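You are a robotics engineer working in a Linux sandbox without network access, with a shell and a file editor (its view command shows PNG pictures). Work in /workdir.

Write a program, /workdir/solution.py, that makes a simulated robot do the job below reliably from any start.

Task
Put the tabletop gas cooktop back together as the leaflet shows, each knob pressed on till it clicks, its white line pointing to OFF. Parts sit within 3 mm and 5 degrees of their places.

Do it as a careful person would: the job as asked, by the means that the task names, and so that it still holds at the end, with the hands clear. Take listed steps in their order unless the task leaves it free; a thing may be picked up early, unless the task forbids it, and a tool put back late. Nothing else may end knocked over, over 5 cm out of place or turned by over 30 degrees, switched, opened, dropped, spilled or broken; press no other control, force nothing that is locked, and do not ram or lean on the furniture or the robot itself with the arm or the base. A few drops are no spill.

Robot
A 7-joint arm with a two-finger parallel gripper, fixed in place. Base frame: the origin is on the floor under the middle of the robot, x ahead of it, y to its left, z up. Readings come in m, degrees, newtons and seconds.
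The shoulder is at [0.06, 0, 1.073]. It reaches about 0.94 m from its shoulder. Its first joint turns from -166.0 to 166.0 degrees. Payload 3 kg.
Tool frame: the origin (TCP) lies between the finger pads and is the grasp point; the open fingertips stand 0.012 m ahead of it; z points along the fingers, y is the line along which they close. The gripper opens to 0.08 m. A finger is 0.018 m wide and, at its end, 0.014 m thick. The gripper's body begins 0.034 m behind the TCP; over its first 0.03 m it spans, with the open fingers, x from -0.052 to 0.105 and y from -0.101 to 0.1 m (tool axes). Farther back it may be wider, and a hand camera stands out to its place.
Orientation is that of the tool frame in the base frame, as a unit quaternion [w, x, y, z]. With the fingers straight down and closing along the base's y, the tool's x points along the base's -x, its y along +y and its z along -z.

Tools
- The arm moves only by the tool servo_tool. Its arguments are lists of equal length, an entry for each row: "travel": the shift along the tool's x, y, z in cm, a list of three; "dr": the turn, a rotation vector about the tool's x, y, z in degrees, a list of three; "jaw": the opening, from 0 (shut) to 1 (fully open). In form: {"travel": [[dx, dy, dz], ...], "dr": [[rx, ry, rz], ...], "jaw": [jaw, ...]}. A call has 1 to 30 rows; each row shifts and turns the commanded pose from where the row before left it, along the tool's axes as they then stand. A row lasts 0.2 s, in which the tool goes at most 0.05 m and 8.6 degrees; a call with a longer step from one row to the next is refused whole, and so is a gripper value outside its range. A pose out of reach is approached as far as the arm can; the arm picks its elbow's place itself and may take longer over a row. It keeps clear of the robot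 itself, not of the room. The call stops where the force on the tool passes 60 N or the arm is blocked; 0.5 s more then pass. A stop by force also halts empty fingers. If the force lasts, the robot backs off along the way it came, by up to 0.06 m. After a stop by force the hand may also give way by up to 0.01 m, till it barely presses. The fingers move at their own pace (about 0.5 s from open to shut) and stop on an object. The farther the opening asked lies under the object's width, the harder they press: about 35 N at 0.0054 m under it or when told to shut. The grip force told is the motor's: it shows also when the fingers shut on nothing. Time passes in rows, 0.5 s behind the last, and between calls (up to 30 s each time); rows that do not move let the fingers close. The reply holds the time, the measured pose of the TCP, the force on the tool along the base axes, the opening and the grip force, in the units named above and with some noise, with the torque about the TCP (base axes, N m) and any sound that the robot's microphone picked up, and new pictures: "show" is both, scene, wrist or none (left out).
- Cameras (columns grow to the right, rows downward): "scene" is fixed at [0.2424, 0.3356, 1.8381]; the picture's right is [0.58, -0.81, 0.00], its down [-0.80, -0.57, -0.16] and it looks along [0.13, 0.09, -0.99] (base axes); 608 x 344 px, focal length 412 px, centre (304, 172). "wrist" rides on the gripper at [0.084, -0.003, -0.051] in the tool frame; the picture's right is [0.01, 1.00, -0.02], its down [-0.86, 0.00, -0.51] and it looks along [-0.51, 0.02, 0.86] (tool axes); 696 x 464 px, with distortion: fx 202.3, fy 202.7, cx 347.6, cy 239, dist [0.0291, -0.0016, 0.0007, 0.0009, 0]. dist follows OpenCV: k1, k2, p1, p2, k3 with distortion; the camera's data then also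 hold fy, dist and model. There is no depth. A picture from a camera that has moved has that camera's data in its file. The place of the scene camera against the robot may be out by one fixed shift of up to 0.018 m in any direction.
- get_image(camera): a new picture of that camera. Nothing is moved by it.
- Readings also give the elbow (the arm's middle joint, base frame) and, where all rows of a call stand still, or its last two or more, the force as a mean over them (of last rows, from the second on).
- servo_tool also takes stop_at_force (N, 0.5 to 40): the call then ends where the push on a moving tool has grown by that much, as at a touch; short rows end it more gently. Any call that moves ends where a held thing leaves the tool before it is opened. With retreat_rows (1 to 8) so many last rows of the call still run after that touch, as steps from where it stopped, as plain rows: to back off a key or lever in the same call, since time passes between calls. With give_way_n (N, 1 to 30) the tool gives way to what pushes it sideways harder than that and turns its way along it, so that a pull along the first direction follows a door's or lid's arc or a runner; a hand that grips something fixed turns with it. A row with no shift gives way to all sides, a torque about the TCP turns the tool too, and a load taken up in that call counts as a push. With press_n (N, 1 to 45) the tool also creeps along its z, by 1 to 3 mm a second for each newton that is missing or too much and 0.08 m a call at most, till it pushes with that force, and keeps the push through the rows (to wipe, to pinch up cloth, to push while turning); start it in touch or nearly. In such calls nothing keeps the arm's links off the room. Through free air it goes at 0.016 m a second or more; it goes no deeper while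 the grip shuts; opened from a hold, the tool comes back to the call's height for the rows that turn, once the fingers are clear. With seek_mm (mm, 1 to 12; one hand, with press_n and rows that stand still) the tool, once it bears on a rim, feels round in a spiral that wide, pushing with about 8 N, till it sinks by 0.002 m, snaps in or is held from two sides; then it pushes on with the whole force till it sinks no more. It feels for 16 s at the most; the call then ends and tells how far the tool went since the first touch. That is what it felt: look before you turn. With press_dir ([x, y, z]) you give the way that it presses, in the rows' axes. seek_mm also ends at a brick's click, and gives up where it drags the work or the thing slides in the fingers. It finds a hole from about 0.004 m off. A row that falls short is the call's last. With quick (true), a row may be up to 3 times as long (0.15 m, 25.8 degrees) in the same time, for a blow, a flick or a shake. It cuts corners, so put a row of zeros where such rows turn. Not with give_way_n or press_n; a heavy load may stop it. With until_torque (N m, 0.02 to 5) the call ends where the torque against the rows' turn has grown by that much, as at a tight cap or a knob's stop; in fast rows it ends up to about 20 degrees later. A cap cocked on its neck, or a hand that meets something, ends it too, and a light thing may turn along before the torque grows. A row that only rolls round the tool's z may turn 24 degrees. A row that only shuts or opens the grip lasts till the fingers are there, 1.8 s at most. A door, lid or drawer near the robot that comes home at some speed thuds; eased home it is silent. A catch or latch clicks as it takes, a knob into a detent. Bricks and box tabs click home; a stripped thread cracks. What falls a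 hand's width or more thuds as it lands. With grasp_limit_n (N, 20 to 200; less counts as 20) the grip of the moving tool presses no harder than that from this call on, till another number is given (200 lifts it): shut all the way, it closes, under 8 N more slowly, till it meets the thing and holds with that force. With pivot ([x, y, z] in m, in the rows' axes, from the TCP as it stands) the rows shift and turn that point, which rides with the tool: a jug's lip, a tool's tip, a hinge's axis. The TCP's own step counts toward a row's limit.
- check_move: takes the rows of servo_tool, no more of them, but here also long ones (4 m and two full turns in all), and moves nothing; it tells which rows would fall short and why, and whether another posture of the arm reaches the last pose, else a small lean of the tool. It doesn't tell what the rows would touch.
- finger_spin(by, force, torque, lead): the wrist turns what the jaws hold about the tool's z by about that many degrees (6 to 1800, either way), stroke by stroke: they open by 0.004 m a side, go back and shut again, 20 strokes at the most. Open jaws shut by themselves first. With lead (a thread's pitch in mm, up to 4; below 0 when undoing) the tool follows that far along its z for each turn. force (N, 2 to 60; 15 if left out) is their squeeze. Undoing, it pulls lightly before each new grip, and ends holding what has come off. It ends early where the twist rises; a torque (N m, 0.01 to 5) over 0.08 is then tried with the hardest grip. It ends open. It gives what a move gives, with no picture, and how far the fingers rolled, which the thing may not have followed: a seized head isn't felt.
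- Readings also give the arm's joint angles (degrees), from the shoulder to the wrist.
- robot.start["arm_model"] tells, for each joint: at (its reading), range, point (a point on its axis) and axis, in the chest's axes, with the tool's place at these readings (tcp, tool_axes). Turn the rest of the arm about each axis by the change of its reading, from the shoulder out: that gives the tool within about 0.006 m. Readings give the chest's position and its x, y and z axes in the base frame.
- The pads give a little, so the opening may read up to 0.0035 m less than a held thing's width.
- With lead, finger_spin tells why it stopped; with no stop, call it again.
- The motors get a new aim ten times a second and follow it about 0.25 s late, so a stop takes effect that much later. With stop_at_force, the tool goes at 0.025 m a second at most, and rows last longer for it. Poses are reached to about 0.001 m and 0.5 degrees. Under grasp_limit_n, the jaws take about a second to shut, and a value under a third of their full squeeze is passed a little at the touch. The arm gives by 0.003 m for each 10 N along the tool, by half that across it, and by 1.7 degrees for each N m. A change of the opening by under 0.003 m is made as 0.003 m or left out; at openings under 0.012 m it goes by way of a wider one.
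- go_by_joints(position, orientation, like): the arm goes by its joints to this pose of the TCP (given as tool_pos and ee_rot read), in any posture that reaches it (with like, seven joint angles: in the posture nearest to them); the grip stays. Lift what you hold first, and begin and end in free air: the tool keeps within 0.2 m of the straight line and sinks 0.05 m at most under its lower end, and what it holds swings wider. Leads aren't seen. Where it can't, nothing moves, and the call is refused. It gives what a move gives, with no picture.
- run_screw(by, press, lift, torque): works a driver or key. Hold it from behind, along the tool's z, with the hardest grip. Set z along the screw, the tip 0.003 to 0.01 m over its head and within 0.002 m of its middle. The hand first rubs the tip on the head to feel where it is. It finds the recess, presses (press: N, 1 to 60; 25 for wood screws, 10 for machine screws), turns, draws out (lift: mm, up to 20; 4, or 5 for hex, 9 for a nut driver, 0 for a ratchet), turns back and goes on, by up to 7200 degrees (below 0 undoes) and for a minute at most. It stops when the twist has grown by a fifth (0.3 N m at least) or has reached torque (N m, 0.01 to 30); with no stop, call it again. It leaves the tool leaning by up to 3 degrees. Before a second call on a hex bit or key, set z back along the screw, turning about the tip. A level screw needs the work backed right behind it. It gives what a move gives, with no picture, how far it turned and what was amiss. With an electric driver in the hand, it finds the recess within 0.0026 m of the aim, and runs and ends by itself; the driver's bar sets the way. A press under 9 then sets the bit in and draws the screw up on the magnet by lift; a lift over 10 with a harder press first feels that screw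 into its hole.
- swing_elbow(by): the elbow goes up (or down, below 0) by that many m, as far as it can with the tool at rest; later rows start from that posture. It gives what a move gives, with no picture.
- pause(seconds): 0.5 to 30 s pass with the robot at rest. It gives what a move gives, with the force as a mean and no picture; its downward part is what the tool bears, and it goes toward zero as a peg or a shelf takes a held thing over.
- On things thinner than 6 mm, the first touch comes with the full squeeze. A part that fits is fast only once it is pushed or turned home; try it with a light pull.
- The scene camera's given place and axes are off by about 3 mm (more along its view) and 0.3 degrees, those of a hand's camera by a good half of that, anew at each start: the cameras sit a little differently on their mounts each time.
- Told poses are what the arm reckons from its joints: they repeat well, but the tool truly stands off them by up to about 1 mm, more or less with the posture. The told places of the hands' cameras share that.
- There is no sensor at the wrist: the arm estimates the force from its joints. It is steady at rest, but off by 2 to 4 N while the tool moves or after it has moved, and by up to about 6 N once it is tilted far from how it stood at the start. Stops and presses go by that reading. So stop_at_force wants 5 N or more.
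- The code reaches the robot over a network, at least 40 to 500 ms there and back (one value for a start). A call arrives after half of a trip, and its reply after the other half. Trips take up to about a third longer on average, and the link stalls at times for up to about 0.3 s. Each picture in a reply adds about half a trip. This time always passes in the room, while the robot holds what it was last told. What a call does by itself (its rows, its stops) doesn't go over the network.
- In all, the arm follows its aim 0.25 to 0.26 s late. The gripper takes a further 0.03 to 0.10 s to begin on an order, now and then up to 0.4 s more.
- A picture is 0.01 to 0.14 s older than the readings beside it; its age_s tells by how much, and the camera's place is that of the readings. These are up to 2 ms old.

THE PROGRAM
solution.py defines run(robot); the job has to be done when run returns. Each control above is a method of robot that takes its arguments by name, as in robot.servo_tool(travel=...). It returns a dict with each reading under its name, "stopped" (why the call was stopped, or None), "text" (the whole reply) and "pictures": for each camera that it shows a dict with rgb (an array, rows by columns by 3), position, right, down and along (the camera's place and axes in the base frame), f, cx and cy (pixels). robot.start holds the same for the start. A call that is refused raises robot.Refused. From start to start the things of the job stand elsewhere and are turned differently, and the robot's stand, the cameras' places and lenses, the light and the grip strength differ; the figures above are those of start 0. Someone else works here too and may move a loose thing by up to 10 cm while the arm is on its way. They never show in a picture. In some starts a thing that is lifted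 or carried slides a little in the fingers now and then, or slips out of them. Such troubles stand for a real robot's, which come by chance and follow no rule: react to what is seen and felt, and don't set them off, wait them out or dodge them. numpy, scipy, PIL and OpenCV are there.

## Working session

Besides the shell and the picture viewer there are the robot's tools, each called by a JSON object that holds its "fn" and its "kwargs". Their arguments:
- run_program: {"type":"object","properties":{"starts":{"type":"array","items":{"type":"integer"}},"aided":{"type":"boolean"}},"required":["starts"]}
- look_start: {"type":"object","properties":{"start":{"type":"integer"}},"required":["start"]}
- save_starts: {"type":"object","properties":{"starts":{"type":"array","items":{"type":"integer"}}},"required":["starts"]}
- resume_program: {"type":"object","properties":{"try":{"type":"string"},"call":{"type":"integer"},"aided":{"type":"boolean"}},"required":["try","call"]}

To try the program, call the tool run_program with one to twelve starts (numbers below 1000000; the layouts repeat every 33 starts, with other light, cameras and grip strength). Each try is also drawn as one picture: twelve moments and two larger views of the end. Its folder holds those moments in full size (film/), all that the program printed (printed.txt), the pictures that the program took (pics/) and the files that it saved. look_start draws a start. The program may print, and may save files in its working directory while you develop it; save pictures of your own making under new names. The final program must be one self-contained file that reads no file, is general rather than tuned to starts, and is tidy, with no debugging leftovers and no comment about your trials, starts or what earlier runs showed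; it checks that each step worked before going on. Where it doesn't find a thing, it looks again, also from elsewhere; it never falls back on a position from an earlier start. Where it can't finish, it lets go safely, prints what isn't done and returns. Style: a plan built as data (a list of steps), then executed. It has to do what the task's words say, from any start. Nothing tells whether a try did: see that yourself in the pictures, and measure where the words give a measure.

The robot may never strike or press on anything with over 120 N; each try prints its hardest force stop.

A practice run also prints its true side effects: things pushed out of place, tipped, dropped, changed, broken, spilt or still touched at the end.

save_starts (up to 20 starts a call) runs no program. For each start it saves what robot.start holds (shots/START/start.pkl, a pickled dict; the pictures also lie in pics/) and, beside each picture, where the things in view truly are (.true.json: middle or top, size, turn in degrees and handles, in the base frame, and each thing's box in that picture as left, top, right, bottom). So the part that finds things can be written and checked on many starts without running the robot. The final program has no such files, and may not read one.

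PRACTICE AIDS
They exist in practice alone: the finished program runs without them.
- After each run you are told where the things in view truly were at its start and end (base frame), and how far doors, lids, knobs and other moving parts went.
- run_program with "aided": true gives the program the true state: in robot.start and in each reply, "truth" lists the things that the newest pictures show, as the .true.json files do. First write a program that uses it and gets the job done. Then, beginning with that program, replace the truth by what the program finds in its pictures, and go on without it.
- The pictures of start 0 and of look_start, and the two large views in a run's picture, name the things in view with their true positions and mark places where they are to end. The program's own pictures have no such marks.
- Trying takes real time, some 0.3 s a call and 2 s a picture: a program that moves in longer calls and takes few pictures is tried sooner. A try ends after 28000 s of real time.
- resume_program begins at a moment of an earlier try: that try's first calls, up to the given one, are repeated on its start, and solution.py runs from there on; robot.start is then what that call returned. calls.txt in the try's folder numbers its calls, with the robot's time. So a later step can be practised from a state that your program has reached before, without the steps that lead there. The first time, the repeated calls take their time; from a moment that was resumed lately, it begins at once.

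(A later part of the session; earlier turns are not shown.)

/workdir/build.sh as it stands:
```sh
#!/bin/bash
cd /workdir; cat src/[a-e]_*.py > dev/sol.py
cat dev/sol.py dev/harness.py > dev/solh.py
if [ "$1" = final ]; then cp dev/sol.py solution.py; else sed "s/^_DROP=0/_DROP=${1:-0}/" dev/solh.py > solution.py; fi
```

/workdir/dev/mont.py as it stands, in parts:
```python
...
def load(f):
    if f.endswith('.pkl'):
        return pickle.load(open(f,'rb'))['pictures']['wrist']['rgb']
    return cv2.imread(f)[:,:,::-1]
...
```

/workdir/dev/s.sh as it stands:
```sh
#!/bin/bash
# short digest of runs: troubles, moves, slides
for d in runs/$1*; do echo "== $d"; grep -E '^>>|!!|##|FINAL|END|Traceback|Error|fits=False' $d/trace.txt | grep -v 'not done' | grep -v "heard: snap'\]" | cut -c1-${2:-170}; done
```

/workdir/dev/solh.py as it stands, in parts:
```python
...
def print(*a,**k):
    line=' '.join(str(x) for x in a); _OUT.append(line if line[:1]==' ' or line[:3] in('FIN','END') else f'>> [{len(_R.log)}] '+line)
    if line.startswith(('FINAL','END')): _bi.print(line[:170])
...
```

{"fn": "run_program", "kwargs": {"starts": [442,496,498,500,502,504,506,508,510,512,514,516], "aided": true}}

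```text
start 442: the program ran to its end; ended at 505 s after 305 calls; force stops 0; side effects: none; picture: runs/050_start442/film.png
truly, at the start (base frame, m): large drip bowl middle [0.267, 0.62, 0.765], turned -52.0 degrees; large burner head middle [0.324, 0.498, 0.766], turned -147.0 degrees; large burner cap middle [0.459, 0.284, 0.764], turned 96.0 degrees; large pan support middle [0.402, 0.736, 0.782], turned -52.0 degrees; small drip bowl middle [0.633, 0.098, 0.765], turned -165.0 degrees; small burner head middle [0.544, 0.198, 0.766], turned -40.0 degrees; small burner cap middle [0.405, 0.375, 0.764], turned 131.0 degrees; small pan support middle [0.823, 0.196, 0.782], turned 145.0 degrees; cooktop knob middle [0.266, 0.765, 0.769], turned 171.0 degrees; cooktop knob middle [0.7, 0.019, 0.769], turned 126.0 degrees; tabletop gas cooktop middle [0.569, 0.454, 0.789], turned -52.0 degrees; cooktop board middle [0.533, 0.426, 0.752], turned -52.0 degrees
truly, at the end (base frame, m): large drip bowl middle [0.521, 0.55, 0.815], turned -75.0 degrees; large burner head middle [0.522, 0.551, 0.823], turned -61.0 degrees; large burner cap middle [0.522, 0.551, 0.835], turned 140.0 degrees; large pan support middle [0.521, 0.55, 0.832], turned -142.0 degrees; small drip bowl middle [0.659, 0.378, 0.815], turned -142.0 degrees; small burner head middle [0.659, 0.377, 0.823], turned -32.0 degrees; small burner cap middle [0.659, 0.378, 0.835], turned 122.0 degrees; small pan support middle [0.658, 0.378, 0.832], turned 129.0 degrees; cooktop knob middle [0.467, 0.43, 0.821], turned -52.0 degrees; cooktop knob middle [0.522, 0.36, 0.821], turned -52.0 degrees; tabletop gas cooktop middle [0.567, 0.452, 0.789], turned -52.0 degrees; cooktop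 board middle [0.533, 0.426, 0.752], turned -52.0 degrees; cooktop leaflet middle [0.724, 0.665, 0.881], turned -50.0 degrees
FINAL OK 0.2/-0 1.9/-0 1.6/-0 1.6/-0 1.6/-0 1.9/-0 0.2/-0/y-0 1.1/-0/y1 1.5/-1/y-0 1.2/-1/y-0 clicks 2
END cpu 57 calls 305 t 504 fmax 19

start 496: the program ran to its end; ended at 392 s after 274 calls; force stops 0; side effects: none; picture: runs/050_start496/film.png
truly, at the start (base frame, m): large drip bowl middle [0.574, 0.509, 0.76], turned -80.0 degrees; large burner head middle [0.523, 0.333, 0.761], turned -12.0 degrees; large burner cap middle [0.605, 0.126, 0.758], turned -26.0 degrees; large pan support middle [0.747, 0.549, 0.777], turned -80.0 degrees; small drip bowl middle [0.682, -0.246, 0.76], turned -70.0 degrees; small burner head middle [0.602, 0.038, 0.761], turned 104.0 degrees; small burner cap middle [0.565, 0.251, 0.758], turned -114.0 degrees; small pan support middle [0.916, -0.177, 0.777], turned -124.0 degrees; cooktop knob middle [0.569, 0.624, 0.764], turned -72.0 degrees; cooktop knob middle [0.708, -0.149, 0.764], turned 111.0 degrees
truly, at the end (base frame, m): large drip bowl middle [0.772, 0.329, 0.81], turned -84.0 degrees; large burner head middle [0.772, 0.33, 0.818], turned 49.0 degrees; large burner cap middle [0.771, 0.329, 0.829], turned -21.0 degrees; large pan support middle [0.772, 0.33, 0.827], turned -81.0 degrees; small drip bowl middle [0.808, 0.113, 0.81], turned -31.0 degrees; small burner head middle [0.808, 0.113, 0.818], turned 103.0 degrees; small burner cap middle [0.808, 0.112, 0.829], turned -127.0 degrees; small pan support middle [0.808, 0.112, 0.827], turned -170.0 degrees; cooktop knob middle [0.665, 0.25, 0.816], turned -81.0 degrees; cooktop knob middle [0.681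, 0.162, 0.816], turned -80.0 degrees; tabletop gas cooktop middle [0.764, 0.222, 0.784], turned -80.0 degrees; cooktop board middle [0.718, 0.214, 0.747], turned -80.0 degrees; cooktop leaflet middle [1.036, 0.269, 0.875], turned -87.0 degrees
FINAL OK 0.9/-0 0.6/-0 1.1/-0 0.6/-0 0.4/-1 0.7/-1 1.1/-0/y-1 0.7/-0/y0 0.2/-1/y-1 0.8/-1/y0 clicks 2
END cpu 47 calls 274 t 392 fmax 18

start 498: the program ran to its end; ended at 389 s after 283 calls; force stops 0; side effects: none; picture: runs/050_start498/film.png
truly, at the start (base frame, m): large drip bowl middle [0.089, 0.601, 0.751], turned -40.0 degrees; large burner head middle [0.348, 0.341, 0.752], turned -51.0 degrees; large burner cap middle [0.168, 0.465, 0.75], turned -36.0 degrees; large pan support middle [0.195, 0.743, 0.768], turned -40.0 degrees; small drip bowl middle [0.616, 0.217, 0.751], turned -142.0 degrees; small burner head middle [0.264, 0.403, 0.752], turned 36.0 degrees; small burner cap middle [0.406, 0.267, 0.75], turned 58.0 degrees; small pan support middle [0.71, 0.311, 0.768], turned 166.0 degrees; cooktop knob middle [-0.014, 0.698, 0.754], turned -129.0 degrees; cooktop knob middle [0.705, 0.157, 0.755], turned -132.0 degrees; tabletop gas cooktop middle [0.42, 0.505, 0.775], turned -40.0 degrees; cooktop board middle [0.39, 0.47, 0.738], turned -40.0 degrees
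truly, at the end (base frame, m): large drip bowl middle [0.355, 0.592, 0.801], turned -65.0 degrees; large burner head middle [0.356, 0.593, 0.809], turned 40.0 degrees; large burner cap middle [0.356, 0.592, 0.821], turned -63.0 degrees; large pan support middle [0.356, 0.592, 0.818], turned -40.0 degrees; small drip bowl middle [0.524, 0.451, 0.801], turned -121.0 degrees; small burner head middle [0.525, 0.451, 0.809], turned 27.0 degrees; small burner cap middle [0.525, 0.451, 0.821], turned 93.0 degrees; small pan support middle [0.526, 0.451, 0.818], turned 140.0 degrees; cooktop knob middle [0.326, 0.463, 0.808], turned -39.0 degrees; cooktop knob middle [0.395, 0.406, 0.808], turned -39.0 degrees; tabletop gas cooktop middle [0.42, 0.505, 0.775], turned -40.0 degrees; cooktop board middle [0.39, 0.47, 0.738], turned -40.0 degrees; cooktop leaflet middle [0.521, 0.774, 0.867], turned -32.0 degrees
FINAL OK 0.3/-1 0.4/-1 1.2/-1 0.8/-1 0.8/-1 0.8/-1 0.8/-1/y-0 1.8/-1/y-0 0.2/-1/y1 0.5/-1/y1 clicks 2
END cpu 46 calls 283 t 389 fmax 46

start 500: the program ran to its end; ended at 379 s after 275 calls; force stops 0; side effects: none; picture: runs/050_start500/film.png
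truly, at the start (base frame, m): large drip bowl middle [0.329, 0.585, 0.754], turned -59.0 degrees; large burner head middle [0.506, 0.227, 0.755], turned -58.0 degrees; large burner cap middle [0.361, 0.427, 0.753], turned 162.0 degrees; large pan support middle [0.475, 0.685, 0.771], turned -59.0 degrees; small drip bowl middle [0.667, 0.018, 0.754], turned 124.0 degrees; small burner head middle [0.431, 0.377, 0.755], turned -4.0 degrees; small burner cap middle [0.543, 0.157, 0.753], turned 99.0 degrees; small pan support middle [0.861, 0.121, 0.771], turned 38.0 degrees; cooktop knob middle [0.263, 0.689, 0.758], turned -99.0 degrees; cooktop knob middle [0.791, 0.024, 0.758], turned -1.0 degrees; tabletop gas cooktop middle [0.61, 0.386, 0.778], turned -59.0 degrees; cooktop board middle [0.57, 0.362, 0.741], turned -59.0 degrees
truly, at the end (base frame, m): large drip bowl middle [0.578, 0.488, 0.804], turned -90.0 degrees; large burner head middle [0.578, 0.489, 0.812], turned 17.0 degrees; large burner cap middle [0.578, 0.489, 0.824], turned 176.0 degrees; large pan support middle [0.578, 0.49, 0.821], turned -59.0 degrees; small drip bowl middle [0.692, 0.301, 0.804], turned 140.0 degrees; small burner head middle [0.691, 0.301, 0.812], turned -13.0 degrees; small burner cap middle [0.691, 0.301, 0.824], turned 103.0 degrees; small pan support middle [0.692, 0.301, 0.821], turned 31.0 degrees; cooktop knob middle [0.508, 0.377, 0.81], turned -60.0 degrees; cooktop knob middle [0.554, 0.3, 0.81], turned -60.0 degrees; tabletop gas cooktop middle [0.61, 0.386, 0.778], turned -59.0 degrees; cooktop board middle [0.57, 0.362, 0.741], turned -59.0 degrees; cooktop leaflet middle [0.885, 0.491, 0.87], turned -50.0 degrees
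FINAL OK 1.7/-0 0.7/-0 0.7/-0 0.3/-0 0.7/-0 0.3/-0 0.4/-0/y0 0.7/-0/y0 0.5/-1/y-1 0.3/-1/y-1 clicks 2
END cpu 51 calls 275 t 379 fmax 18

start 502: the program ran to its end; ended at 465 s after 286 calls; force stops 0; side effects: none; picture: runs/050_start502/film.png
truly, at the start (base frame, m): large drip bowl middle [0.274, 0.483, 0.759], turned -53.0 degrees; large burner head middle [0.329, 0.332, 0.76], turned -21.0 degrees; large burner cap middle [0.477, 0.139, 0.758], turned 57.0 degrees; large pan support middle [0.459, 0.67, 0.776], turned -55.0 degrees; small drip bowl middle [0.629, -0.009, 0.759], turned 142.0 degrees; small burner head middle [0.418, 0.222, 0.76], turned 76.0 degrees; small burner cap middle [0.52, 0.071, 0.758], turned -80.0 degrees; small pan support middle [0.767, 0.06, 0.776], turned 158.0 degrees; cooktop knob middle [0.263, 0.612, 0.763], turned 138.0 degrees; cooktop knob middle [0.818, -0.037, 0.763], turned -65.0 degrees
truly, at the end (base frame, m): large drip bowl middle [0.531, 0.412, 0.809], turned -79.0 degrees; large burner head middle [0.531, 0.413, 0.817], turned 63.0 degrees; large burner cap middle [0.531, 0.413, 0.829], turned 79.0 degrees; large pan support middle [0.531, 0.413, 0.826], turned -53.0 degrees; small drip bowl middle [0.662, 0.236, 0.809], turned 164.0 degrees; small burner head middle [0.662, 0.236, 0.817], turned 53.0 degrees; small burner cap middle [0.662, 0.236, 0.829], turned -74.0 degrees; small pan support middle [0.662, 0.236, 0.826], turned 127.0 degrees; cooktop knob middle [0.472, 0.294, 0.816], turned -55.0 degrees; cooktop knob middle [0.526, 0.222, 0.816], turned -53.0 degrees; tabletop gas cooktop middle [0.573, 0.313, 0.783], turned -53.0 degrees; cooktop board middle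 [0.536, 0.285, 0.746], turned -53.0 degrees
FINAL OK 0.2/-1 0.5/-1 0.8/-1 0.5/-1 0.8/-1 0.5/-1 0.8/-1/y0 0.5/-1/y0 0.4/-1/y-2 0.7/-1/y0 clicks 2
END cpu 39 calls 286 t 465 fmax 9

start 504: the program ran to its end; ended at 379 s after 273 calls; force stops 0; side effects: none; picture: runs/050_start504/film.png
truly, at the start (base frame, m): large drip bowl middle [0.066, 0.577, 0.758], turned -40.0 degrees; large burner head middle [0.135, 0.446, 0.759], turned -113.0 degrees; large burner cap middle [0.321, 0.303, 0.757], turned 123.0 degrees; large pan support middle [0.171, 0.72, 0.775], turned -40.0 degrees; small drip bowl middle [0.603, 0.093, 0.758], turned 43.0 degrees; small burner head middle [0.411, 0.234, 0.759], turned 159.0 degrees; small burner cap middle [0.269, 0.349, 0.757], turned -153.0 degrees; small pan support middle [0.689, 0.355, 0.775], turned -77.0 degrees; cooktop knob middle [-0.009, 0.673, 0.762], turned 172.0 degrees; cooktop knob middle [0.62, 0.248, 0.762], turned 41.0 degrees
truly, at the end (base frame, m): large drip bowl middle [0.332, 0.571, 0.808], turned -64.0 degrees; large burner head middle [0.332, 0.571, 0.816], turned -119.0 degrees; large burner cap middle [0.332, 0.571, 0.828], turned 93.0 degrees; large pan support middle [0.332, 0.57, 0.825], turned -40.0 degrees; small drip bowl middle [0.501, 0.43, 0.808], turned 78.0 degrees; small burner head middle [0.501, 0.43, 0.816], turned 160.0 degrees; small burner cap middle [0.501, 0.429, 0.828], turned -163.0 degrees; small pan support middle [0.501, 0.43, 0.825], turned -129.0 degrees; cooktop knob middle [0.372, 0.384, 0.814], turned -40.0 degrees; cooktop knob middle [0.303, 0.441, 0.814], turned -40.0 degrees; tabletop gas cooktop middle [0.396, 0.483,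 0.782], turned -40.0 degrees; cooktop board middle [0.367, 0.448, 0.745], turned -40.0 degrees; cooktop leaflet middle [0.576, 0.716, 0.874], turned -43.0 degrees
FINAL OK 0.8/-0 0.6/-0 0.8/-0 0.6/-0 0.8/0 0.9/0 0.8/-0/y-0 0.6/-0/y1 1.1/-1/y-0 0.9/-1/y-0 clicks 2
END cpu 40 calls 273 t 379 fmax 37

start 506: the program ran to its end; ended at 444 s after 279 calls; force stops 0; side effects: none; picture: runs/050_start506/film.png
truly, at the start (base frame, m): large drip bowl middle [0.476, 0.475, 0.762], turned -79.0 degrees; large burner head middle [0.482, 0.117, 0.763], turned -155.0 degrees; large burner cap middle [0.453, 0.327, 0.761], turned -27.0 degrees; large pan support middle [0.648, 0.518, 0.779], turned -79.0 degrees; small drip bowl middle [0.551, -0.161, 0.762], turned -110.0 degrees; small burner head middle [0.533, -0.008, 0.763], turned 71.0 degrees; small burner cap middle [0.48, 0.231, 0.761], turned 46.0 degrees; small pan support middle [0.82, -0.136, 0.779], turned 124.0 degrees; cooktop knob middle [0.506, 0.592, 0.766], turned -82.0 degrees; cooktop knob middle [0.61, -0.271, 0.766], turned 168.0 degrees
truly, at the end (base frame, m): large drip bowl middle [0.677, 0.299, 0.812], turned -113.0 degrees; large burner head middle [0.677, 0.3, 0.82], turned -166.0 degrees; large burner cap middle [0.677, 0.299, 0.832], turned -14.0 degrees; large pan support middle [0.678, 0.299, 0.829], turned -79.0 degrees; small drip bowl middle [0.717, 0.083, 0.812], turned -84.0 degrees; small burner head middle [0.717, 0.083, 0.82], turned 77.0 degrees; small burner cap middle [0.717, 0.083, 0.832], turned 45.0 degrees; small pan support middle [0.717, 0.083, 0.829], turned 101.0 degrees; cooktop knob middle [0.572, 0.219, 0.818], turned -80.0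 degrees; cooktop knob middle [0.589, 0.13, 0.818], turned -79.0 degrees; tabletop gas cooktop middle [0.671, 0.192, 0.786], turned -79.0 degrees; cooktop board middle [0.625, 0.183, 0.749], turned -79.0 degrees; cooktop leaflet middle [0.958, 0.217, 0.878], turned -87.0 degrees
FINAL OK 0.5/-0 0.1/-0 0.6/-0 0.1/-0 0.5/0 0.1/0 1.0/-0/y1 0.1/-0/y1 0.0/-1/y-0 0.9/-1/y1 clicks 2
END cpu 49 calls 279 t 443 fmax 19

start 508: the program ran to its end; ended at 366 s after 270 calls; force stops 0; side effects: none; picture: runs/050_start508/film.png
truly, at the start (base frame, m): large drip bowl middle [0.267, 0.62, 0.765], turned -52.0 degrees; large burner head middle [0.324, 0.498, 0.766], turned -147.0 degrees; large burner cap middle [0.459, 0.284, 0.764], turned 96.0 degrees; large pan support middle [0.402, 0.736, 0.782], turned -52.0 degrees; small drip bowl middle [0.633, 0.098, 0.765], turned -165.0 degrees; small burner head middle [0.544, 0.198, 0.766], turned -40.0 degrees; small burner cap middle [0.405, 0.375, 0.764], turned 131.0 degrees; small pan support middle [0.823, 0.196, 0.782], turned 145.0 degrees; cooktop knob middle [0.266, 0.765, 0.769], turned 171.0 degrees; cooktop knob middle [0.7, 0.019, 0.769], turned 126.0 degrees; cooktop board middle [0.533, 0.426, 0.752], turned -52.0 degrees
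truly, at the end (base frame, m): large drip bowl middle [0.525, 0.554, 0.815], turned -75.0 degrees; large burner head middle [0.525, 0.554, 0.823], turned -152.0 degrees; large burner cap middle [0.525, 0.554, 0.835], turned 130.0 degrees; large pan support middle [0.525, 0.554, 0.832], turned -52.0 degrees; small drip bowl middle [0.66, 0.379, 0.815], turned -143.0 degrees; small burner head middle [0.66, 0.38, 0.823], turned -39.0 degrees; small burner cap middle [0.66, 0.38, 0.835], turned 121.0 degrees; small pan support middle [0.66, 0.379, 0.832], turned 128.0 degrees; cooktop knob middle [0.469, 0.434, 0.821], turned -53.0 degrees; cooktop knob middle [0.524, 0.363, 0.821], turned -53.0 degrees; tabletop gas cooktop middle [0.569, 0.455, 0.789], turned -52.0 degrees; cooktop board middle [0.533, 0.426, 0.752], turned -52.0 degrees; cooktop leaflet middle [0.724, 0.665, 0.881], turned -50.0 degrees
FINAL OK 0.5/-1 0.7/-1 0.5/-0 1.2/-1 0.5/-0 1.2/-0 0.5/-0/y1 0.7/-1/y1 0.8/-1/y-0 1.0/-1/y-0 clicks 2
END cpu 43 calls 270 t 366 fmax 26

start 510: the program ran to its end; ended at 481 s after 291 calls; force stops 0; side effects: none; picture: runs/050_start510/film.png
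truly, at the start (base frame, m): large drip bowl middle [0.185, 0.609, 0.759], turned -46.0 degrees; large burner head middle [0.261, 0.475, 0.76], turned 99.0 degrees; large burner cap middle [0.417, 0.308, 0.758], turned -51.0 degrees; large pan support middle [0.306, 0.739, 0.776], turned -46.0 degrees; small drip bowl middle [0.736, 0.035, 0.756], turned -29.0 degrees; small burner head middle [0.496, 0.25, 0.76], turned 163.0 degrees; small burner cap middle [0.355, 0.359, 0.758], turned -90.0 degrees; small pan support middle [0.866, 0.275, 0.775], turned 113.0 degrees; cooktop knob middle [0.088, 0.677, 0.763], turned 17.0 degrees; cooktop knob middle [0.73, 0.364, 0.763], turned -170.0 degrees; tabletop gas cooktop middle [0.502, 0.477, 0.783], turned -46.0 degrees; cooktop board middle [0.469, 0.445, 0.746], turned -46.0 degrees
truly, at the end (base frame, m): large drip bowl middle [0.448, 0.571, 0.809], turned -76.0 degrees; large burner head middle [0.449, 0.571, 0.817], turned -173.0 degrees; large burner cap middle [0.449, 0.571, 0.829], turned -20.0 degrees; large pan support middle [0.448, 0.572, 0.826], turned -46.0 degrees; small drip bowl middle [0.601, 0.412, 0.809], turned -1.0 degrees; small burner head middle [0.601, 0.411, 0.817], turned -175.0 degrees; small burner cap middle [0.601, 0.412, 0.829], turned -95.0 degrees; small pan support middle [0.601, 0.412, 0.826], turned 134.0 degrees; cooktop knob middle [0.467, 0.381, 0.815], turned -46.0 degrees; cooktop knob middle [0.405, 0.446, 0.815], turned -46.0 degrees; tabletop gas cooktop middle [0.502, 0.477, 0.783], turned -46.0 degrees; cooktop board middle [0.469, 0.445, 0.746], turned -46.0 degrees
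FINAL OK 0.2/-1 0.6/-1 0.8/-0 1.3/-0 0.8/-0 0.6/-0 1.0/-0/y0 0.6/-0/y0 0.5/-1/y0 0.3/-1/y0 clicks 2
END cpu 50 calls 291 t 480 fmax 13

start 512: the program ran to its end; ended at 467 s after 281 calls; force stops 0; side effects: none; picture: runs/050_start512/film.png
truly, at the start (base frame, m): large drip bowl middle [0.611, 0.246, 0.747], turned -101.0 degrees; large burner head middle [0.542, 0.1, 0.748], turned 143.0 degrees; large burner cap middle [0.49, -0.127, 0.746], turned 64.0 degrees; large pan support middle [0.786, 0.222, 0.764], turned -101.0 degrees; small drip bowl middle [0.446, -0.384, 0.747], turned -40.0 degrees; small burner head middle [0.541, 0.029, 0.748], turned 71.0 degrees; small burner cap middle [0.502, -0.192, 0.746], turned 115.0 degrees; small pan support middle [0.699, -0.47, 0.764], turned -11.0 degrees; cooktop knob middle [0.669, 0.362, 0.751], turned 14.0 degrees; cooktop knob middle [0.627, -0.337, 0.751], turned 151.0 degrees; tabletop gas cooktop middle [0.686, -0.089, 0.771], turned -101.0 degrees; cooktop board middle [0.641, -0.081, 0.734], turned -101.0 degrees
truly, at the end (base frame, m): large drip bowl middle [0.732, 0.008, 0.797], turned -128.0 degrees; large burner head middle [0.732, 0.008, 0.805], turned -132.0 degrees; large burner cap middle [0.732, 0.008, 0.817], turned 114.0 degrees; large pan support middle [0.733, 0.008, 0.814], turned -101.0 degrees; small drip bowl middle [0.69, -0.208, 0.797], turned -21.0 degrees; small burner head middle [0.689, -0.207, 0.805], turned 65.0 degrees; small burner cap middle [0.688, -0.207, 0.817], turned 123.0 degrees; small pan support middle [0.69, -0.209, 0.814], turned -11.0 degrees; cooktop knob middle [0.587, -0.116, 0.804], turned -101.0 degrees;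 cooktop knob middle [0.605, -0.028, 0.804], turned -100.0 degrees; tabletop gas cooktop middle [0.686, -0.089, 0.771], turned -101.0 degrees; cooktop board middle [0.641, -0.081, 0.734], turned -101.0 degrees; cooktop leaflet middle [0.953, -0.068, 0.863], turned -98.0 degrees
FINAL OK 0.6/-2 1.0/-2 0.6/-2 0.5/-2 0.6/-2 1.3/-2 0.5/-2/y0 1.8/-2/y0 0.7/-1/y1 0.5/-1/y0 clicks 2
END cpu 53 calls 281 t 466 fmax 25

start 514: the program ran to its end; ended at 469 s after 307 calls; force stops 0; side effects: none; picture: runs/050_start514/film.png
truly, at the start (base frame, m): large drip bowl middle [0.389, 0.51, 0.755], turned -58.0 degrees; large burner head middle [0.395, 0.385, 0.756], turned -30.0 degrees; large burner cap middle [0.545, 0.192, 0.754], turned 100.0 degrees; large pan support middle [0.532, 0.614, 0.772], turned -58.0 degrees; small drip bowl middle [0.753, 0.027, 0.755], turned 164.0 degrees; small burner head middle [0.519, 0.261, 0.756], turned 95.0 degrees; small burner cap middle [0.588, 0.133, 0.754], turned -162.0 degrees; small pan support middle [0.924, 0.0, 0.772], turned 170.0 degrees; cooktop knob middle [0.423, 0.687, 0.759], turned -6.0 degrees; cooktop knob middle [0.893, 0.159, 0.759], turned -77.0 degrees
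truly, at the end (base frame, m): large drip bowl middle [0.64, 0.421, 0.805], turned -80.0 degrees; large burner head middle [0.64, 0.421, 0.813], turned -38.0 degrees; large burner cap middle [0.64, 0.421, 0.825], turned 118.0 degrees; large pan support middle [0.64, 0.421, 0.822], turned -57.0 degrees; small drip bowl middle [0.758, 0.236, 0.805], turned -179.0 degrees; small burner head middle [0.758, 0.235, 0.813], turned 84.0 degrees; small burner cap middle [0.758, 0.235, 0.825], turned -157.0 degrees; small pan support middle [0.759, 0.235, 0.822], turned 123.0 degrees; cooktop knob middle [0.621, 0.231, 0.811], turned -58.0 degrees; cooktop knob middle [0.572, 0.307, 0.811], turned -57.0 degrees; tabletop gas cooktop middle [0.674, 0.319, 0.779], turned -58.0 degrees; cooktop board middle [0.635, 0.294, 0.742], turned -58.0 degrees; cooktop leaflet middle [0.942, 0.425, 0.871], turned -62.0 degrees
FINAL OK 0.2/-1 0.6/-1 0.2/-1 0.5/-1 0.2/-1 0.5/-1 0.2/-1/y1 1.3/-1/y1 0.5/-1/y1 0.5/-1/y-0 clicks 2
END cpu 40 calls 307 t 469 fmax 18

start 516: the program ran to its end; ended at 396 s after 279 calls; force stops 0; side effects: none; picture: runs/050_start516/film.png
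truly, at the start (base frame, m): large drip bowl middle [0.236, 0.61, 0.748], turned -55.0 degrees; large burner head middle [0.301, 0.443, 0.749], turned 163.0 degrees; large burner cap middle [0.41, 0.268, 0.747], turned 21.0 degrees; large pan support middle [0.375, 0.72, 0.765], turned -55.0 degrees; small drip bowl middle [0.579, 0.098, 0.748], turned 12.0 degrees; small burner head middle [0.346, 0.362, 0.749], turned -122.0 degrees; small burner cap middle [0.482, 0.188, 0.747], turned 161.0 degrees; small pan support middle [0.797, 0.225, 0.765], turned -178.0 degrees; cooktop knob middle [0.277, 0.777, 0.752], turned 98.0 degrees; cooktop knob middle [0.663, -0.046, 0.748], turned -143.0 degrees
truly, at the end (base frame, m): large drip bowl middle [0.491, 0.533, 0.798], turned -80.0 degrees; large burner head middle [0.491, 0.532, 0.806], turned 138.0 degrees; large burner cap middle [0.491, 0.532, 0.818], turned 55.0 degrees; large pan support middle [0.491, 0.532, 0.815], turned -55.0 degrees; small drip bowl middle [0.618, 0.352, 0.798], turned 47.0 degrees; small burner head middle [0.617, 0.353, 0.806], turned -131.0 degrees; small burner cap middle [0.617, 0.353, 0.818], turned -165.0 degrees; small pan support middle [0.618, 0.352, 0.815], turned 125.0 degrees; cooktop knob middle [0.429, 0.415, 0.804], turned -55.0 degrees; cooktop knob middle [0.481, 0.342, 0.804], turned -55.0 degrees; tabletop gas cooktop middle [0.53, 0.432, 0.772], turned -55.0 degrees; cooktop board middle [0.492, 0.405, 0.735], turned -55.0 degrees; cooktop leaflet middle [0.762, 0.594, 0.864], turned -55.0 degrees
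FINAL OK 1.0/-1 1.1/-1 0.6/-1 0.8/-1 0.6/-0 0.8/-0 0.6/-1/y-0 1.1/-1/y-0 0.7/-1/y-0 1.0/-1/y-0 clicks 2
END cpu 42 calls 279 t 396 fmax 46
```

```bash
cd /workdir && dev/s.sh 050 200; grep -E "seen_cooktop|press_home|lower" runs/050_start442/trace.txt | cut -c1-200
```

```text
== runs/050_start442
      [85] !!MOVED large drip bowl [0.526, 0.553, 0.815] 0 -> [0.52, 0.551, 0.815] 0
      [85] !!MOVED tabletop gas cooktop [0.569, 0.454, 0.789] 0 -> [0.566, 0.453, 0.789] 0
  [97 t=188 cpu=0.2] seen_cooktop 4 views [0.8 0.3] yaw -0.29 !!FOLLOWED
      [131] ## servo_tool {} ['stopped in row 1: the held thing left the tool; the commanded pose is now the measured one'] [-0.7, 1.4, 1.1] 0.0
>> [131] large burner cap: the arm was stopped: stopped in row 1: the held thing left the tool; the commanded pose is now the measured one
      [165] ## servo_tool {} ['stopped in row 4: the held thing left the tool; the commanded pose is now the measured one'] [-0.3, 0.7, -0.8] 0.0
>> [165] small burner cap: the arm was stopped: stopped in row 4: the held thing left the tool; the commanded pose is now the measured one
FINAL OK 0.2/-0 1.9/-0 1.6/-0 1.6/-0 1.6/-0 1.9/-0 0.2/-0/y-0 1.1/-0/y1 1.5/-1/y-0 1.2/-1/y-0 clicks 2
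END cpu 57 calls 305 t 504 fmax 19
== runs/050_start496
  [250 t=357 cpu=0.1] check_hold w=12.3 score 0.94 d=[-0.3  0.   4.1] r=[-0.1  0.4  0. ] ERR [-1.5 -0.7  1. ] tilt 0.3/0 dyaw 0.3 at [ 45.2 -88.8  33.5] yaw -0 lean 0.3 !!SLIDE
FINAL OK 0.9/-0 0.6/-0 1.1/-0 0.6/-0 0.4/-1 0.7/-1 1.1/-0/y-1 0.7/-0/y0 0.2/-1/y-1 0.8/-1/y0 clicks 2
END cpu 47 calls 274 t 392 fmax 18
== runs/050_start498
  [148 t=220 cpu=0.1] check_hold w=42.0 score 0.64 d=[ 1.1 -0.4 -2. ] r=[ 0.  -0.2 -0. ] ERR [-2.1 -1.   2.5] tilt 0.4/0 at [ 141.1 -189.3  -23.2] yaw 40 lean 0.4 !!SLIDE
  [151 t=224 cpu=0.1] check_hold w=42.0 score 0.87 d=[-1.9  0.1  2.1] r=[0.2 0.2 0. ] ERR [-1.   1.1  0.7] tilt 0.5/1 at [114.5  31.8  49.1] yaw 75 lean 0.5 !!SLIDE
FINAL OK 0.3/-1 0.4/-1 1.2/-1 0.8/-1 0.8/-1 0.8/-1 0.8/-1/y-0 1.8/-1/y-0 0.2/-1/y1 0.5/-1/y1 clicks 2
END cpu 46 calls 283 t 389 fmax 46
== runs/050_start500
      [68] !!MOVED large burner head [0.506, 0.227, 0.755] 0 -> [0.481, 0.245, 0.755] 0
>> [70] large burner head: it has been moved
FINAL OK 1.7/-0 0.7/-0 0.7/-0 0.3/-0 0.7/-0 0.3/-0 0.4/-0/y0 0.7/-0/y0 0.5/-1/y-1 0.3/-1/y-1 clicks 2
END cpu 51 calls 275 t 379 fmax 18
== runs/050_start502
      [25] !!MOVED large drip bowl [0.274, 0.483, 0.759] 0 -> [0.327, 0.517, 0.759] 0
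>> [27] large drip bowl: it has been moved
      [198] ## servo_tool {} ['stopped in row 4: the held thing left the tool; the commanded pose is now the measured one'] [-2.3, 0.1, 0.5] 0.0
>> [198] small pan support: the arm was stopped: stopped in row 4: the held thing left the tool; the commanded pose is now the measured one
  [237 t=392 cpu=0.1] check_hold w=11.9 score 0.99 d=[0.6 0.1 3.3] r=[-0.3  0.2  0.2] ERR [-0.2 -0.5  1.6] tilt 0.4/0 dyaw 0.4 at [-46.4 -90.   33.1] yaw -0 lean 0.4 !!SLIDE
FINAL OK 0.2/-1 0.5/-1 0.8/-1 0.5/-1 0.8/-1 0.5/-1 0.8/-1/y0 0.5/-1/y0 0.4/-1/y-2 0.7/-1/y0 clicks 2
END cpu 39 calls 286 t 465 fmax 9
== runs/050_start504
FINAL OK 0.8/-0 0.6/-0 0.8/-0 0.6/-0 0.8/0 0.9/0 0.8/-0/y-0 0.6/-0/y1 1.1/-1/y-0 0.9/-1/y-0 clicks 2
END cpu 40 calls 273 t 379 fmax 37
== runs/050_start506
>> [211] left knob: it has been moved
FINAL OK 0.5/-0 0.1/-0 0.6/-0 0.1/-0 0.5/0 0.1/0 1.0/-0/y1 0.1/-0/y1 0.0/-1/y-0 0.9/-1/y1 clicks 2
END cpu 49 calls 279 t 443 fmax 19
== runs/050_start508
  [192 t=254 cpu=0.1] check_hold w=6.5 score 0.97 d=[3.2 0.  2.9] r=[-0.2  4.   0. ] ERR [-0.5 -0.6  0.6] tilt 4.2/4 dyaw -0.1 at [112.2  27.6  37.2] yaw 90 lean 4.2 !!SLIDE
  [215 t=294 cpu=0.1] check_hold w=12.2 score 0.90 d=[0.9 0.2 2.5] r=[-0.3  0.3 -0.1] ERR [-0.9 -0.8  2.7] tilt 0.5/0 dyaw 0.1 at [-45.2 -88.2  34.9] yaw 1 lean 0.5 !!SLIDE
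  [245 t=334 cpu=0.1] check_hold w=12.2 score 0.94 d=[-0.6  0.1  4. ] r=[-0.1 -0.1  0. ] ERR [-0.4 -1.2 -0.4] tilt 0.4/0 dyaw 0.4 at [ 44.8 -88.3  31.8] yaw -0 lean 0.3 !!SLIDE
FINAL OK 0.5/-1 0.7/-1 0.5/-0 1.2/-1 0.5/-0 1.2/-0 0.5/-0/y1 0.7/-1/y1 0.8/-1/y-0 1.0/-1/y-0 clicks 2
END cpu 43 calls 270 t 366 fmax 26
== runs/050_start510
  [35 t=85 cpu=0.1] check_hold w=2.2 score 0.86 d=[0.  0.2 5.6] r=[-1.2 -0.   0. ] ERR [-0.7  0.4 -0.1] tilt 1.2/1 at [-105.4   30.3   32.4] yaw 15 lean 1.2 !!SLIDE
  [212 t=355 cpu=0.8] choose_grasp w=21 cost 2.5 fits=False at [ 0.  0. 25.] twist 86 tilt 0 slack 39
  [220 t=369 cpu=0.1] check_hold w=12.2 score 0.90 d=[-2.5  0.1  0.5] r=[-0.1 -0.2 -0.1] ERR [-0.8  0.3  0.2] tilt 0.3/0 dyaw -0.2 at [237.1  91.3 -25.6] yaw -109 lean 0.3 !!SLIDE
FINAL OK 0.2/-1 0.6/-1 0.8/-0 1.3/-0 0.8/-0 0.6/-0 1.0/-0/y0 0.6/-0/y0 0.5/-1/y0 0.3/-1/y0 clicks 2
END cpu 50 calls 291 t 480 fmax 13
== runs/050_start512
      [68] !!MOVED large burner head [0.542, 0.1, 0.748] 0 -> [0.563, 0.156, 0.748] 0
>> [70] large burner head: it has been moved
FINAL OK 0.6/-2 1.0/-2 0.6/-2 0.5/-2 0.6/-2 1.3/-2 0.5/-2/y0 1.8/-2/y0 0.7/-1/y1 0.5/-1/y0 clicks 2
END cpu 53 calls 281 t 466 fmax 25
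== runs/050_start514
      [33] ## servo_tool {} ['stopped in row 8: the held thing left the tool; the commanded pose is now the measured one'] [-1.1, -0.3, 0.2] 0.0
>> [33] large drip bowl: the arm was stopped: stopped in row 8: the held thing left the tool; the commanded pose is now the measured one
  [187 t=285 cpu=0.1] check_hold w=6.7 score 0.94 d=[ 2.5 -0.   2.1] r=[-0.1  3.   0. ] ERR [-0.7 -0.4  1.4] tilt 3.1/3 dyaw 0.3 at [-102.4   28.5   37.6] yaw 90 lean 3.1 !!SLIDE
  [222 t=337 cpu=0.4] choose_grasp w=27 cost 9.3 fits=False at [ 0.9 -1.7 29. ] twist 151 tilt 23 slack 19
FINAL OK 0.2/-1 0.6/-1 0.2/-1 0.5/-1 0.2/-1 0.5/-1 0.2/-1/y1 1.3/-1/y1 0.5/-1/y1 0.5/-1/y-0 clicks 2
END cpu 40 calls 307 t 469 fmax 18
== runs/050_start516
FINAL OK 1.0/-1 1.1/-1 0.6/-1 0.8/-1 0.6/-0 0.8/-0 0.6/-1/y-0 1.1/-1/y-0 0.7/-1/y-0 1.0/-1/y-0 clicks 2
END cpu 42 calls 279 t 396 fmax 46
  [38 t=98 cpu=0.0] lower True [-0.1 -0.1  0.2]
  [43 t=104 cpu=0.1] seen_cooktop 1 views [0. 0.] yaw 0.00
  [60 t=130 cpu=0.0] lower True [-0.5 -0.3  0.5]
  [65 t=135 cpu=0.1] seen_cooktop 1 views [0. 0.] yaw 0.00
  [84 t=165 cpu=0.0] lower True [0.3 0.5 0.5] [-0.5 -0.4  0.3] [-0.5 -0.4  0.3]
  [89 t=172 cpu=0.1] seen_cooktop 1 views [-0.9 -4.1] yaw 1.14
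  [97 t=188 cpu=0.2] seen_cooktop 4 views [0.8 0.3] yaw -0.29 !!FOLLOWED
  [114 t=219 cpu=0.0] lower True [-0.2  0.1  0.5]
  [119 t=224 cpu=0.1] seen_cooktop 1 views [-0. -0.] yaw 0.00
  [150 t=268 cpu=0.0] lower True [-0.1 -0.2  0.3]
  [155 t=274 cpu=0.1] seen_cooktop 1 views [-0. -0.] yaw 0.00
  [185 t=317 cpu=0.0] lower True [0.1 0.4 1.4]
  [190 t=322 cpu=0.1] seen_cooktop 1 views [-0. -0.] yaw 0.00
  [209 t=351 cpu=0.0] lower True [ 0.6 -0.4  0.7] [ 0.5 -0.3  0.5] [-0.2  0.2  0.7]
  [214 t=357 cpu=0.1] seen_cooktop 1 views [0.7 0.2] yaw -0.16
  [233 t=385 cpu=0.0] lower True [ 0.6 -0.5  0.4] [0.4 0.1 0.7]
  [238 t=391 cpu=0.1] seen_cooktop 1 views [-0. -0.] yaw 0.00
  [262 t=437 cpu=0.0] press_home 60.3:0 63.9:-0 47.0:2 44.0:-0 30.2:1 29.3:0 26.6:2 26.7:3 25.5:10* 25.5:3
  [267 t=443 cpu=0.2] seen_cooktop 1 views [-0. -0.] yaw 0.00
  [292 t=484 cpu=0.0] press_home 47.3:2 44.9:1 28.6:1 29.6:2 25.2:1 25.3:0 25.1:6 25.0:12 24.1:18* 24.1:1
  [298 t=495 cpu=0.1] seen_cooktop 1 views [-0.9  1.1] yaw 0.24
  [300 t=497 cpu=0.1] seen_cooktop 1 views [0.3 0. ] yaw -0.24
  [302 t=500 cpu=0.1] seen_cooktop 1 views [-0. -0.] yaw 0.00
```

```bash
cd /workdir && python - <<'EOF'
import pickle,numpy as np
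st,log=pickle.load(open('runs/050_start442/log.pkl','rb'))
for i in range(76,88):
    n,kw,o=log[i]
    T={t['name']:(t['centre'],t['yaw'],t['tilt']) for t in o.get('truth') or []}
    print(i+1,n,len(kw.get('jaw',[])),{k:v for k,v in kw.items() if k not in('travel','dr','jaw')},o.get('t'),o.get('tool_pos'),o.get('contact_force'),o.get('width'),T.get('tabletop gas cooktop'),T.get('large burner head'),T.get('large drip bowl'))
EOF
sed -n '/\[6[5-9] /,/\[99 /p' runs/050_start442/trace.txt | cut -c1-190 | head -30; grep -l "MOVED tabletop" runs/04[3-9]*/trace.txt runs/05*/trace.txt
```

```text
77 servo_tool 12 {} 157.4 [0.5258, 0.5522, 0.8627] [-0.6, 0.3, -2.3] 0.0567 ([0.569, 0.454, 0.789], -52.0, 0) ([0.525, 0.553, 0.853], -63.0, 0) ([0.526, 0.553, 0.815], -76.0, 0)
78 get_image 0 {'camera': 'wrist'} None None None None ([0.569, 0.454, 0.789], -52.0, 0) ([0.525, 0.553, 0.853], -63.0, 0) ([0.526, 0.553, 0.815], -76.0, 0)
79 servo_tool 3 {'stop_at_force': 12} 159.3 [0.5258, 0.5524, 0.8449] [0.2, 1.3, -0.7] 0.0567 ([0.569, 0.454, 0.789], -52.0, 0) ([0.525, 0.553, 0.836], -62.0, 0) ([0.526, 0.553, 0.815], -76.0, 0)
80 get_image 0 {'camera': 'wrist'} None None None None ([0.569, 0.454, 0.789], -52.0, 0) ([0.525, 0.553, 0.836], -62.0, 0) ([0.526, 0.553, 0.815], -76.0, 0)
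81 servo_tool 1 {'stop_at_force': 12} 160.8 [0.5257, 0.5528, 0.8427] [-0.5, 0.6, -0.4] 0.0567 ([0.569, 0.454, 0.789], -52.0, 0) ([0.525, 0.554, 0.834], -62.0, 0) ([0.526, 0.553, 0.815], -76.0, 0)
82 servo_tool 7 {'stop_at_force': 7.0} 163.0 [0.5261, 0.553, 0.8324] [0.2, 0.9, -0.3] 0.0567 ([0.569, 0.454, 0.789], -52.0, 0) ([0.525, 0.554, 0.823], -62.0, 0) ([0.526, 0.553, 0.815], -76.0, 0)
83 servo_tool 1 {'stop_at_force': 7.0} 164.0 [0.5253, 0.5521, 0.8322] [0.7, 1.5, -0.4] 0.0567 ([0.569, 0.454, 0.789], -52.0, 0) ([0.525, 0.553, 0.823], -62.0, 0) ([0.526, 0.553, 0.815], -76.0, 0)
84 servo_tool 1 {'stop_at_force': 7.0} 165.0 [0.5253, 0.5521, 0.8322] [0.8, 1.6, -0.4] 0.0567 ([0.569, 0.454, 0.789], -52.0, 0) ([0.525, 0.553, 0.823], -62.0, 0) ([0.526, 0.553, 0.815], -76.0, 0)
85 servo_tool 1 {} 166.2 [0.5254, 0.5522, 0.8319] [0.1, -0.1, 0.8] 0.0637 ([0.566, 0.453, 0.789], -52.0, 0) ([0.522, 0.552, 0.823], -61.0, 0) ([0.52, 0.551, 0.815], -75.0, 0)
86 servo_tool 4 {} 167.8 [0.5257, 0.5525, 0.8666] [0.8, 1.2, -0.2] 0.0637 ([0.566, 0.453, 0.789], -52.0, 0) ([0.522, 0.552, 0.823], -61.0, 0) ([0.52, 0.551, 0.815], -75.0, 0)
87 servo_tool 1 {} 169.2 [0.5257, 0.5524, 0.8668] [0.7, 1.1, -0.2] 0.0 ([0.566, 0.453, 0.789], -52.0, 0) ([0.522, 0.552, 0.823], -61.0, 0) ([0.52, 0.551, 0.815], -75.0, 0)
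88 servo_tool 11 {} 172.2 [0.5398, 0.5645, 0.9142] [0.3, 0.0, -0.8] 0.0801 ([0.566, 0.453, 0.789], -52.0, 0) ([0.522, 0.552, 0.823], -61.0, 0) ([0.52, 0.551, 0.815], -75.0, 0)
  [65 t=135 cpu=0.1] seen_cooktop 1 views [0. 0.] yaw 0.00
  [65 t=135 cpu=0.0] sits small drip bowl True 0.97 off [0.2 0.3 0. ] ERR [-0.2 -1.   0.4] tilt 0.0/0
  [67 t=138 cpu=1.0] measure large burner head True 0.73 at [-184.  -163.8  -49.9] yaw -130 lean 0.1 ERR [-0.3 -0.5  0.5] tilt 0.1/0
  [67 t=138 cpu=0.2] choose_grasp w=57 cost 0.0 fits=True at [ 0.   0.  18.5] twist -20 tilt 0 slack 235
  [70 t=144 cpu=1.5] measure large burner head True 0.77 at [-184.1 -164.   -49.3] yaw -130 lean 0.2 ERR [-0.5 -0.5  1.1] tilt 0.3/0
  [75 t=152 cpu=0.1] check_hold w=56.7 score 0.86 d=[ 0.2 -0.1  0.1] r=[ 0.1 -0.2  0. ] ERR [-0.8 -1.   0.9] tilt 0.2/0 at [-183.9 -164.5  -24.5] yaw -130 lean 0.2
  [78 t=157 cpu=0.1] check_hold w=56.7 score 0.85 d=[-0.2  0.   0.1] r=[-0.1 -0.1 -0. ] ERR [ 0.4 -0.8  1.1] tilt 0.3/0 at [-104.8   29.7   37.8] yaw -45 lean 0.3
  [80 t=159 cpu=0.1] check_hold w=56.7 score 0.81 d=[-0. -0.  0.] r=[0. 0. 0.] ERR [ 0.4 -0.3  0.6] tilt 0.3/0 at [-105.2   29.8   20.3] yaw -45 lean 0.3
  [80 t=159 cpu=0.0] aim goal [0. 0.] off [-0.  -0.1 13. ] twist 77 slack 84
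  [84 t=165 cpu=0.0] lower True [0.3 0.5 0.5] [-0.5 -0.4  0.3] [-0.5 -0.4  0.3]
  [84] release at [-105.    29.4    7.3] yaw -45 lean 0.2 F [0.8, 1.6, -0.4]
      [85] !!MOVED large drip bowl [0.526, 0.553, 0.815] 0 -> [0.52, 0.551, 0.815] 0
      [85] !!MOVED tabletop gas cooktop [0.569, 0.454, 0.789] 0 -> [0.566, 0.453, 0.789] 0
  [89 t=172 cpu=0.1] seen_cooktop 1 views [-0.9 -4.1] yaw 1.14
  [97 t=188 cpu=0.2] seen_cooktop 4 views [0.8 0.3] yaw -0.29 !!FOLLOWED
  [97 t=188 cpu=0.0] sits large burner head True 0.73 off [-0.4  1.6  0. ] ERR [-0.  -0.9  0.4] tilt 0.0/0
  [99 t=195 cpu=0.8] measure small burner head True 0.66 at [ 184.7 -171.   -49.5] yaw 66 lean 0.1 ERR [-1.1 -0.2  1. ] tilt 0.1/0
runs/043_start105/trace.txt
runs/050_start442/trace.txt
```

```bash
cd /workdir && cp -r src dev/src_v9 && ./build.sh final && wc solution.py && awk 'length>110' solution.py | wc -l && python -c "
import ast,sys
s=open('solution.py').read(); ast.parse(s)
import solution; print('import ok')" && grep -nE "open\(|pickle|truth|print\(|import " solution.py; echo; grep -nE "#" solution.py | grep -v -- "-----" | sed 's/^\([0-9]*\):.*# /\1 /' | cut -c1-120; python -m pyflakes solution.py 2>&1 | head
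```

```text
 1837 11106 91098 solution.py
0
import ok
7:import functools
8:import itertools
9:import re
10:from dataclasses import dataclass
12:import cv2
13:import numpy as np
14:from scipy.spatial.transform import Rotation
1729:        print(f"{step.name}: it has clicked, but isn't seen to sit right")
1805:                print(f"{name}: {trouble}")
1837:            print(f"not done: {step.name}")

88 An edge sample is a row: point, tangent, the normals of its two faces, the way out of the
89 body, whether it shows also inside the outline, and the sign of the step in brightness.
196 the middle of its widest rim
285 The cooktop's frame: origin in the middle of its plate, x to the right, y to the back (OFF).
288 half sizes
291 up to this height, what stands on the plate runs on into its mirror image
322 an edge lies where the light, not the picture's value, changes fastest
323 the first is lost before the second
324 the tint of the floor and the robot
349 burnt out
398 the edge samples, in the body's frame
399 +1 where it is brighter outside, -1 inside, 0 either
400 the part of the edges that nothing else hides
600 spread of a pose that is known to be level
601 and of the hand camera's on its bracket
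637 the step by which it was put in its place
638 how often the hand has come for it in vain
739 what is known to be in their line of sight is as dark
756 glare bleaches it
760 The other ways in which parts can come to rest, as (tilt, turn about their own axis).
782 spread of a free pose
783 of one that may lean on a known level
784 and of one that stands flat on it
863 ahead of the TCP
889 headings of the hand, from the way out, that the last joint allows
903 the commanded pose
904 how many have been heard
905 the forearm may roll over to let the wrist bend farther
1026 the tool in the part's frame
1027 of the part between the fingers
1029 whether the part can be fitted in this grasp, or only set down
1030 the (middle, normal, thickness) of a flat piece that the fingers close on
1117 of the part's foot, in the cooktop's frame
1118 the height over the seat at which the part begins to engage
1119 the part that it has to be centred on, if not the cooktop's own fitting
1120 how far off the middle of that it may be aimed
1136 these lie loosely on top
1138 x, y, z, turn
1139 the camera can dip there
1140 the agreement from which a fit is believed
1149 the poses in which the leaflet may stand
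1151 finds that a closer look or the hand didn't bear out
1153 where the hand was bound for when trouble came
1155 the part in the fingers
1156 its pose in the tool frame
1157 that pose when the fingers closed
1158 and their opening then
1188 black on black
1369 a find that keeps coming back
1486 those of a knob look alike
1512 only their weight turns them
1577 it will have to be taken again, from its top's side
1706 a part that isn't home rides high
1728 pulling it off again could lift the cooktop
python3.13: No module named pyflakes
```

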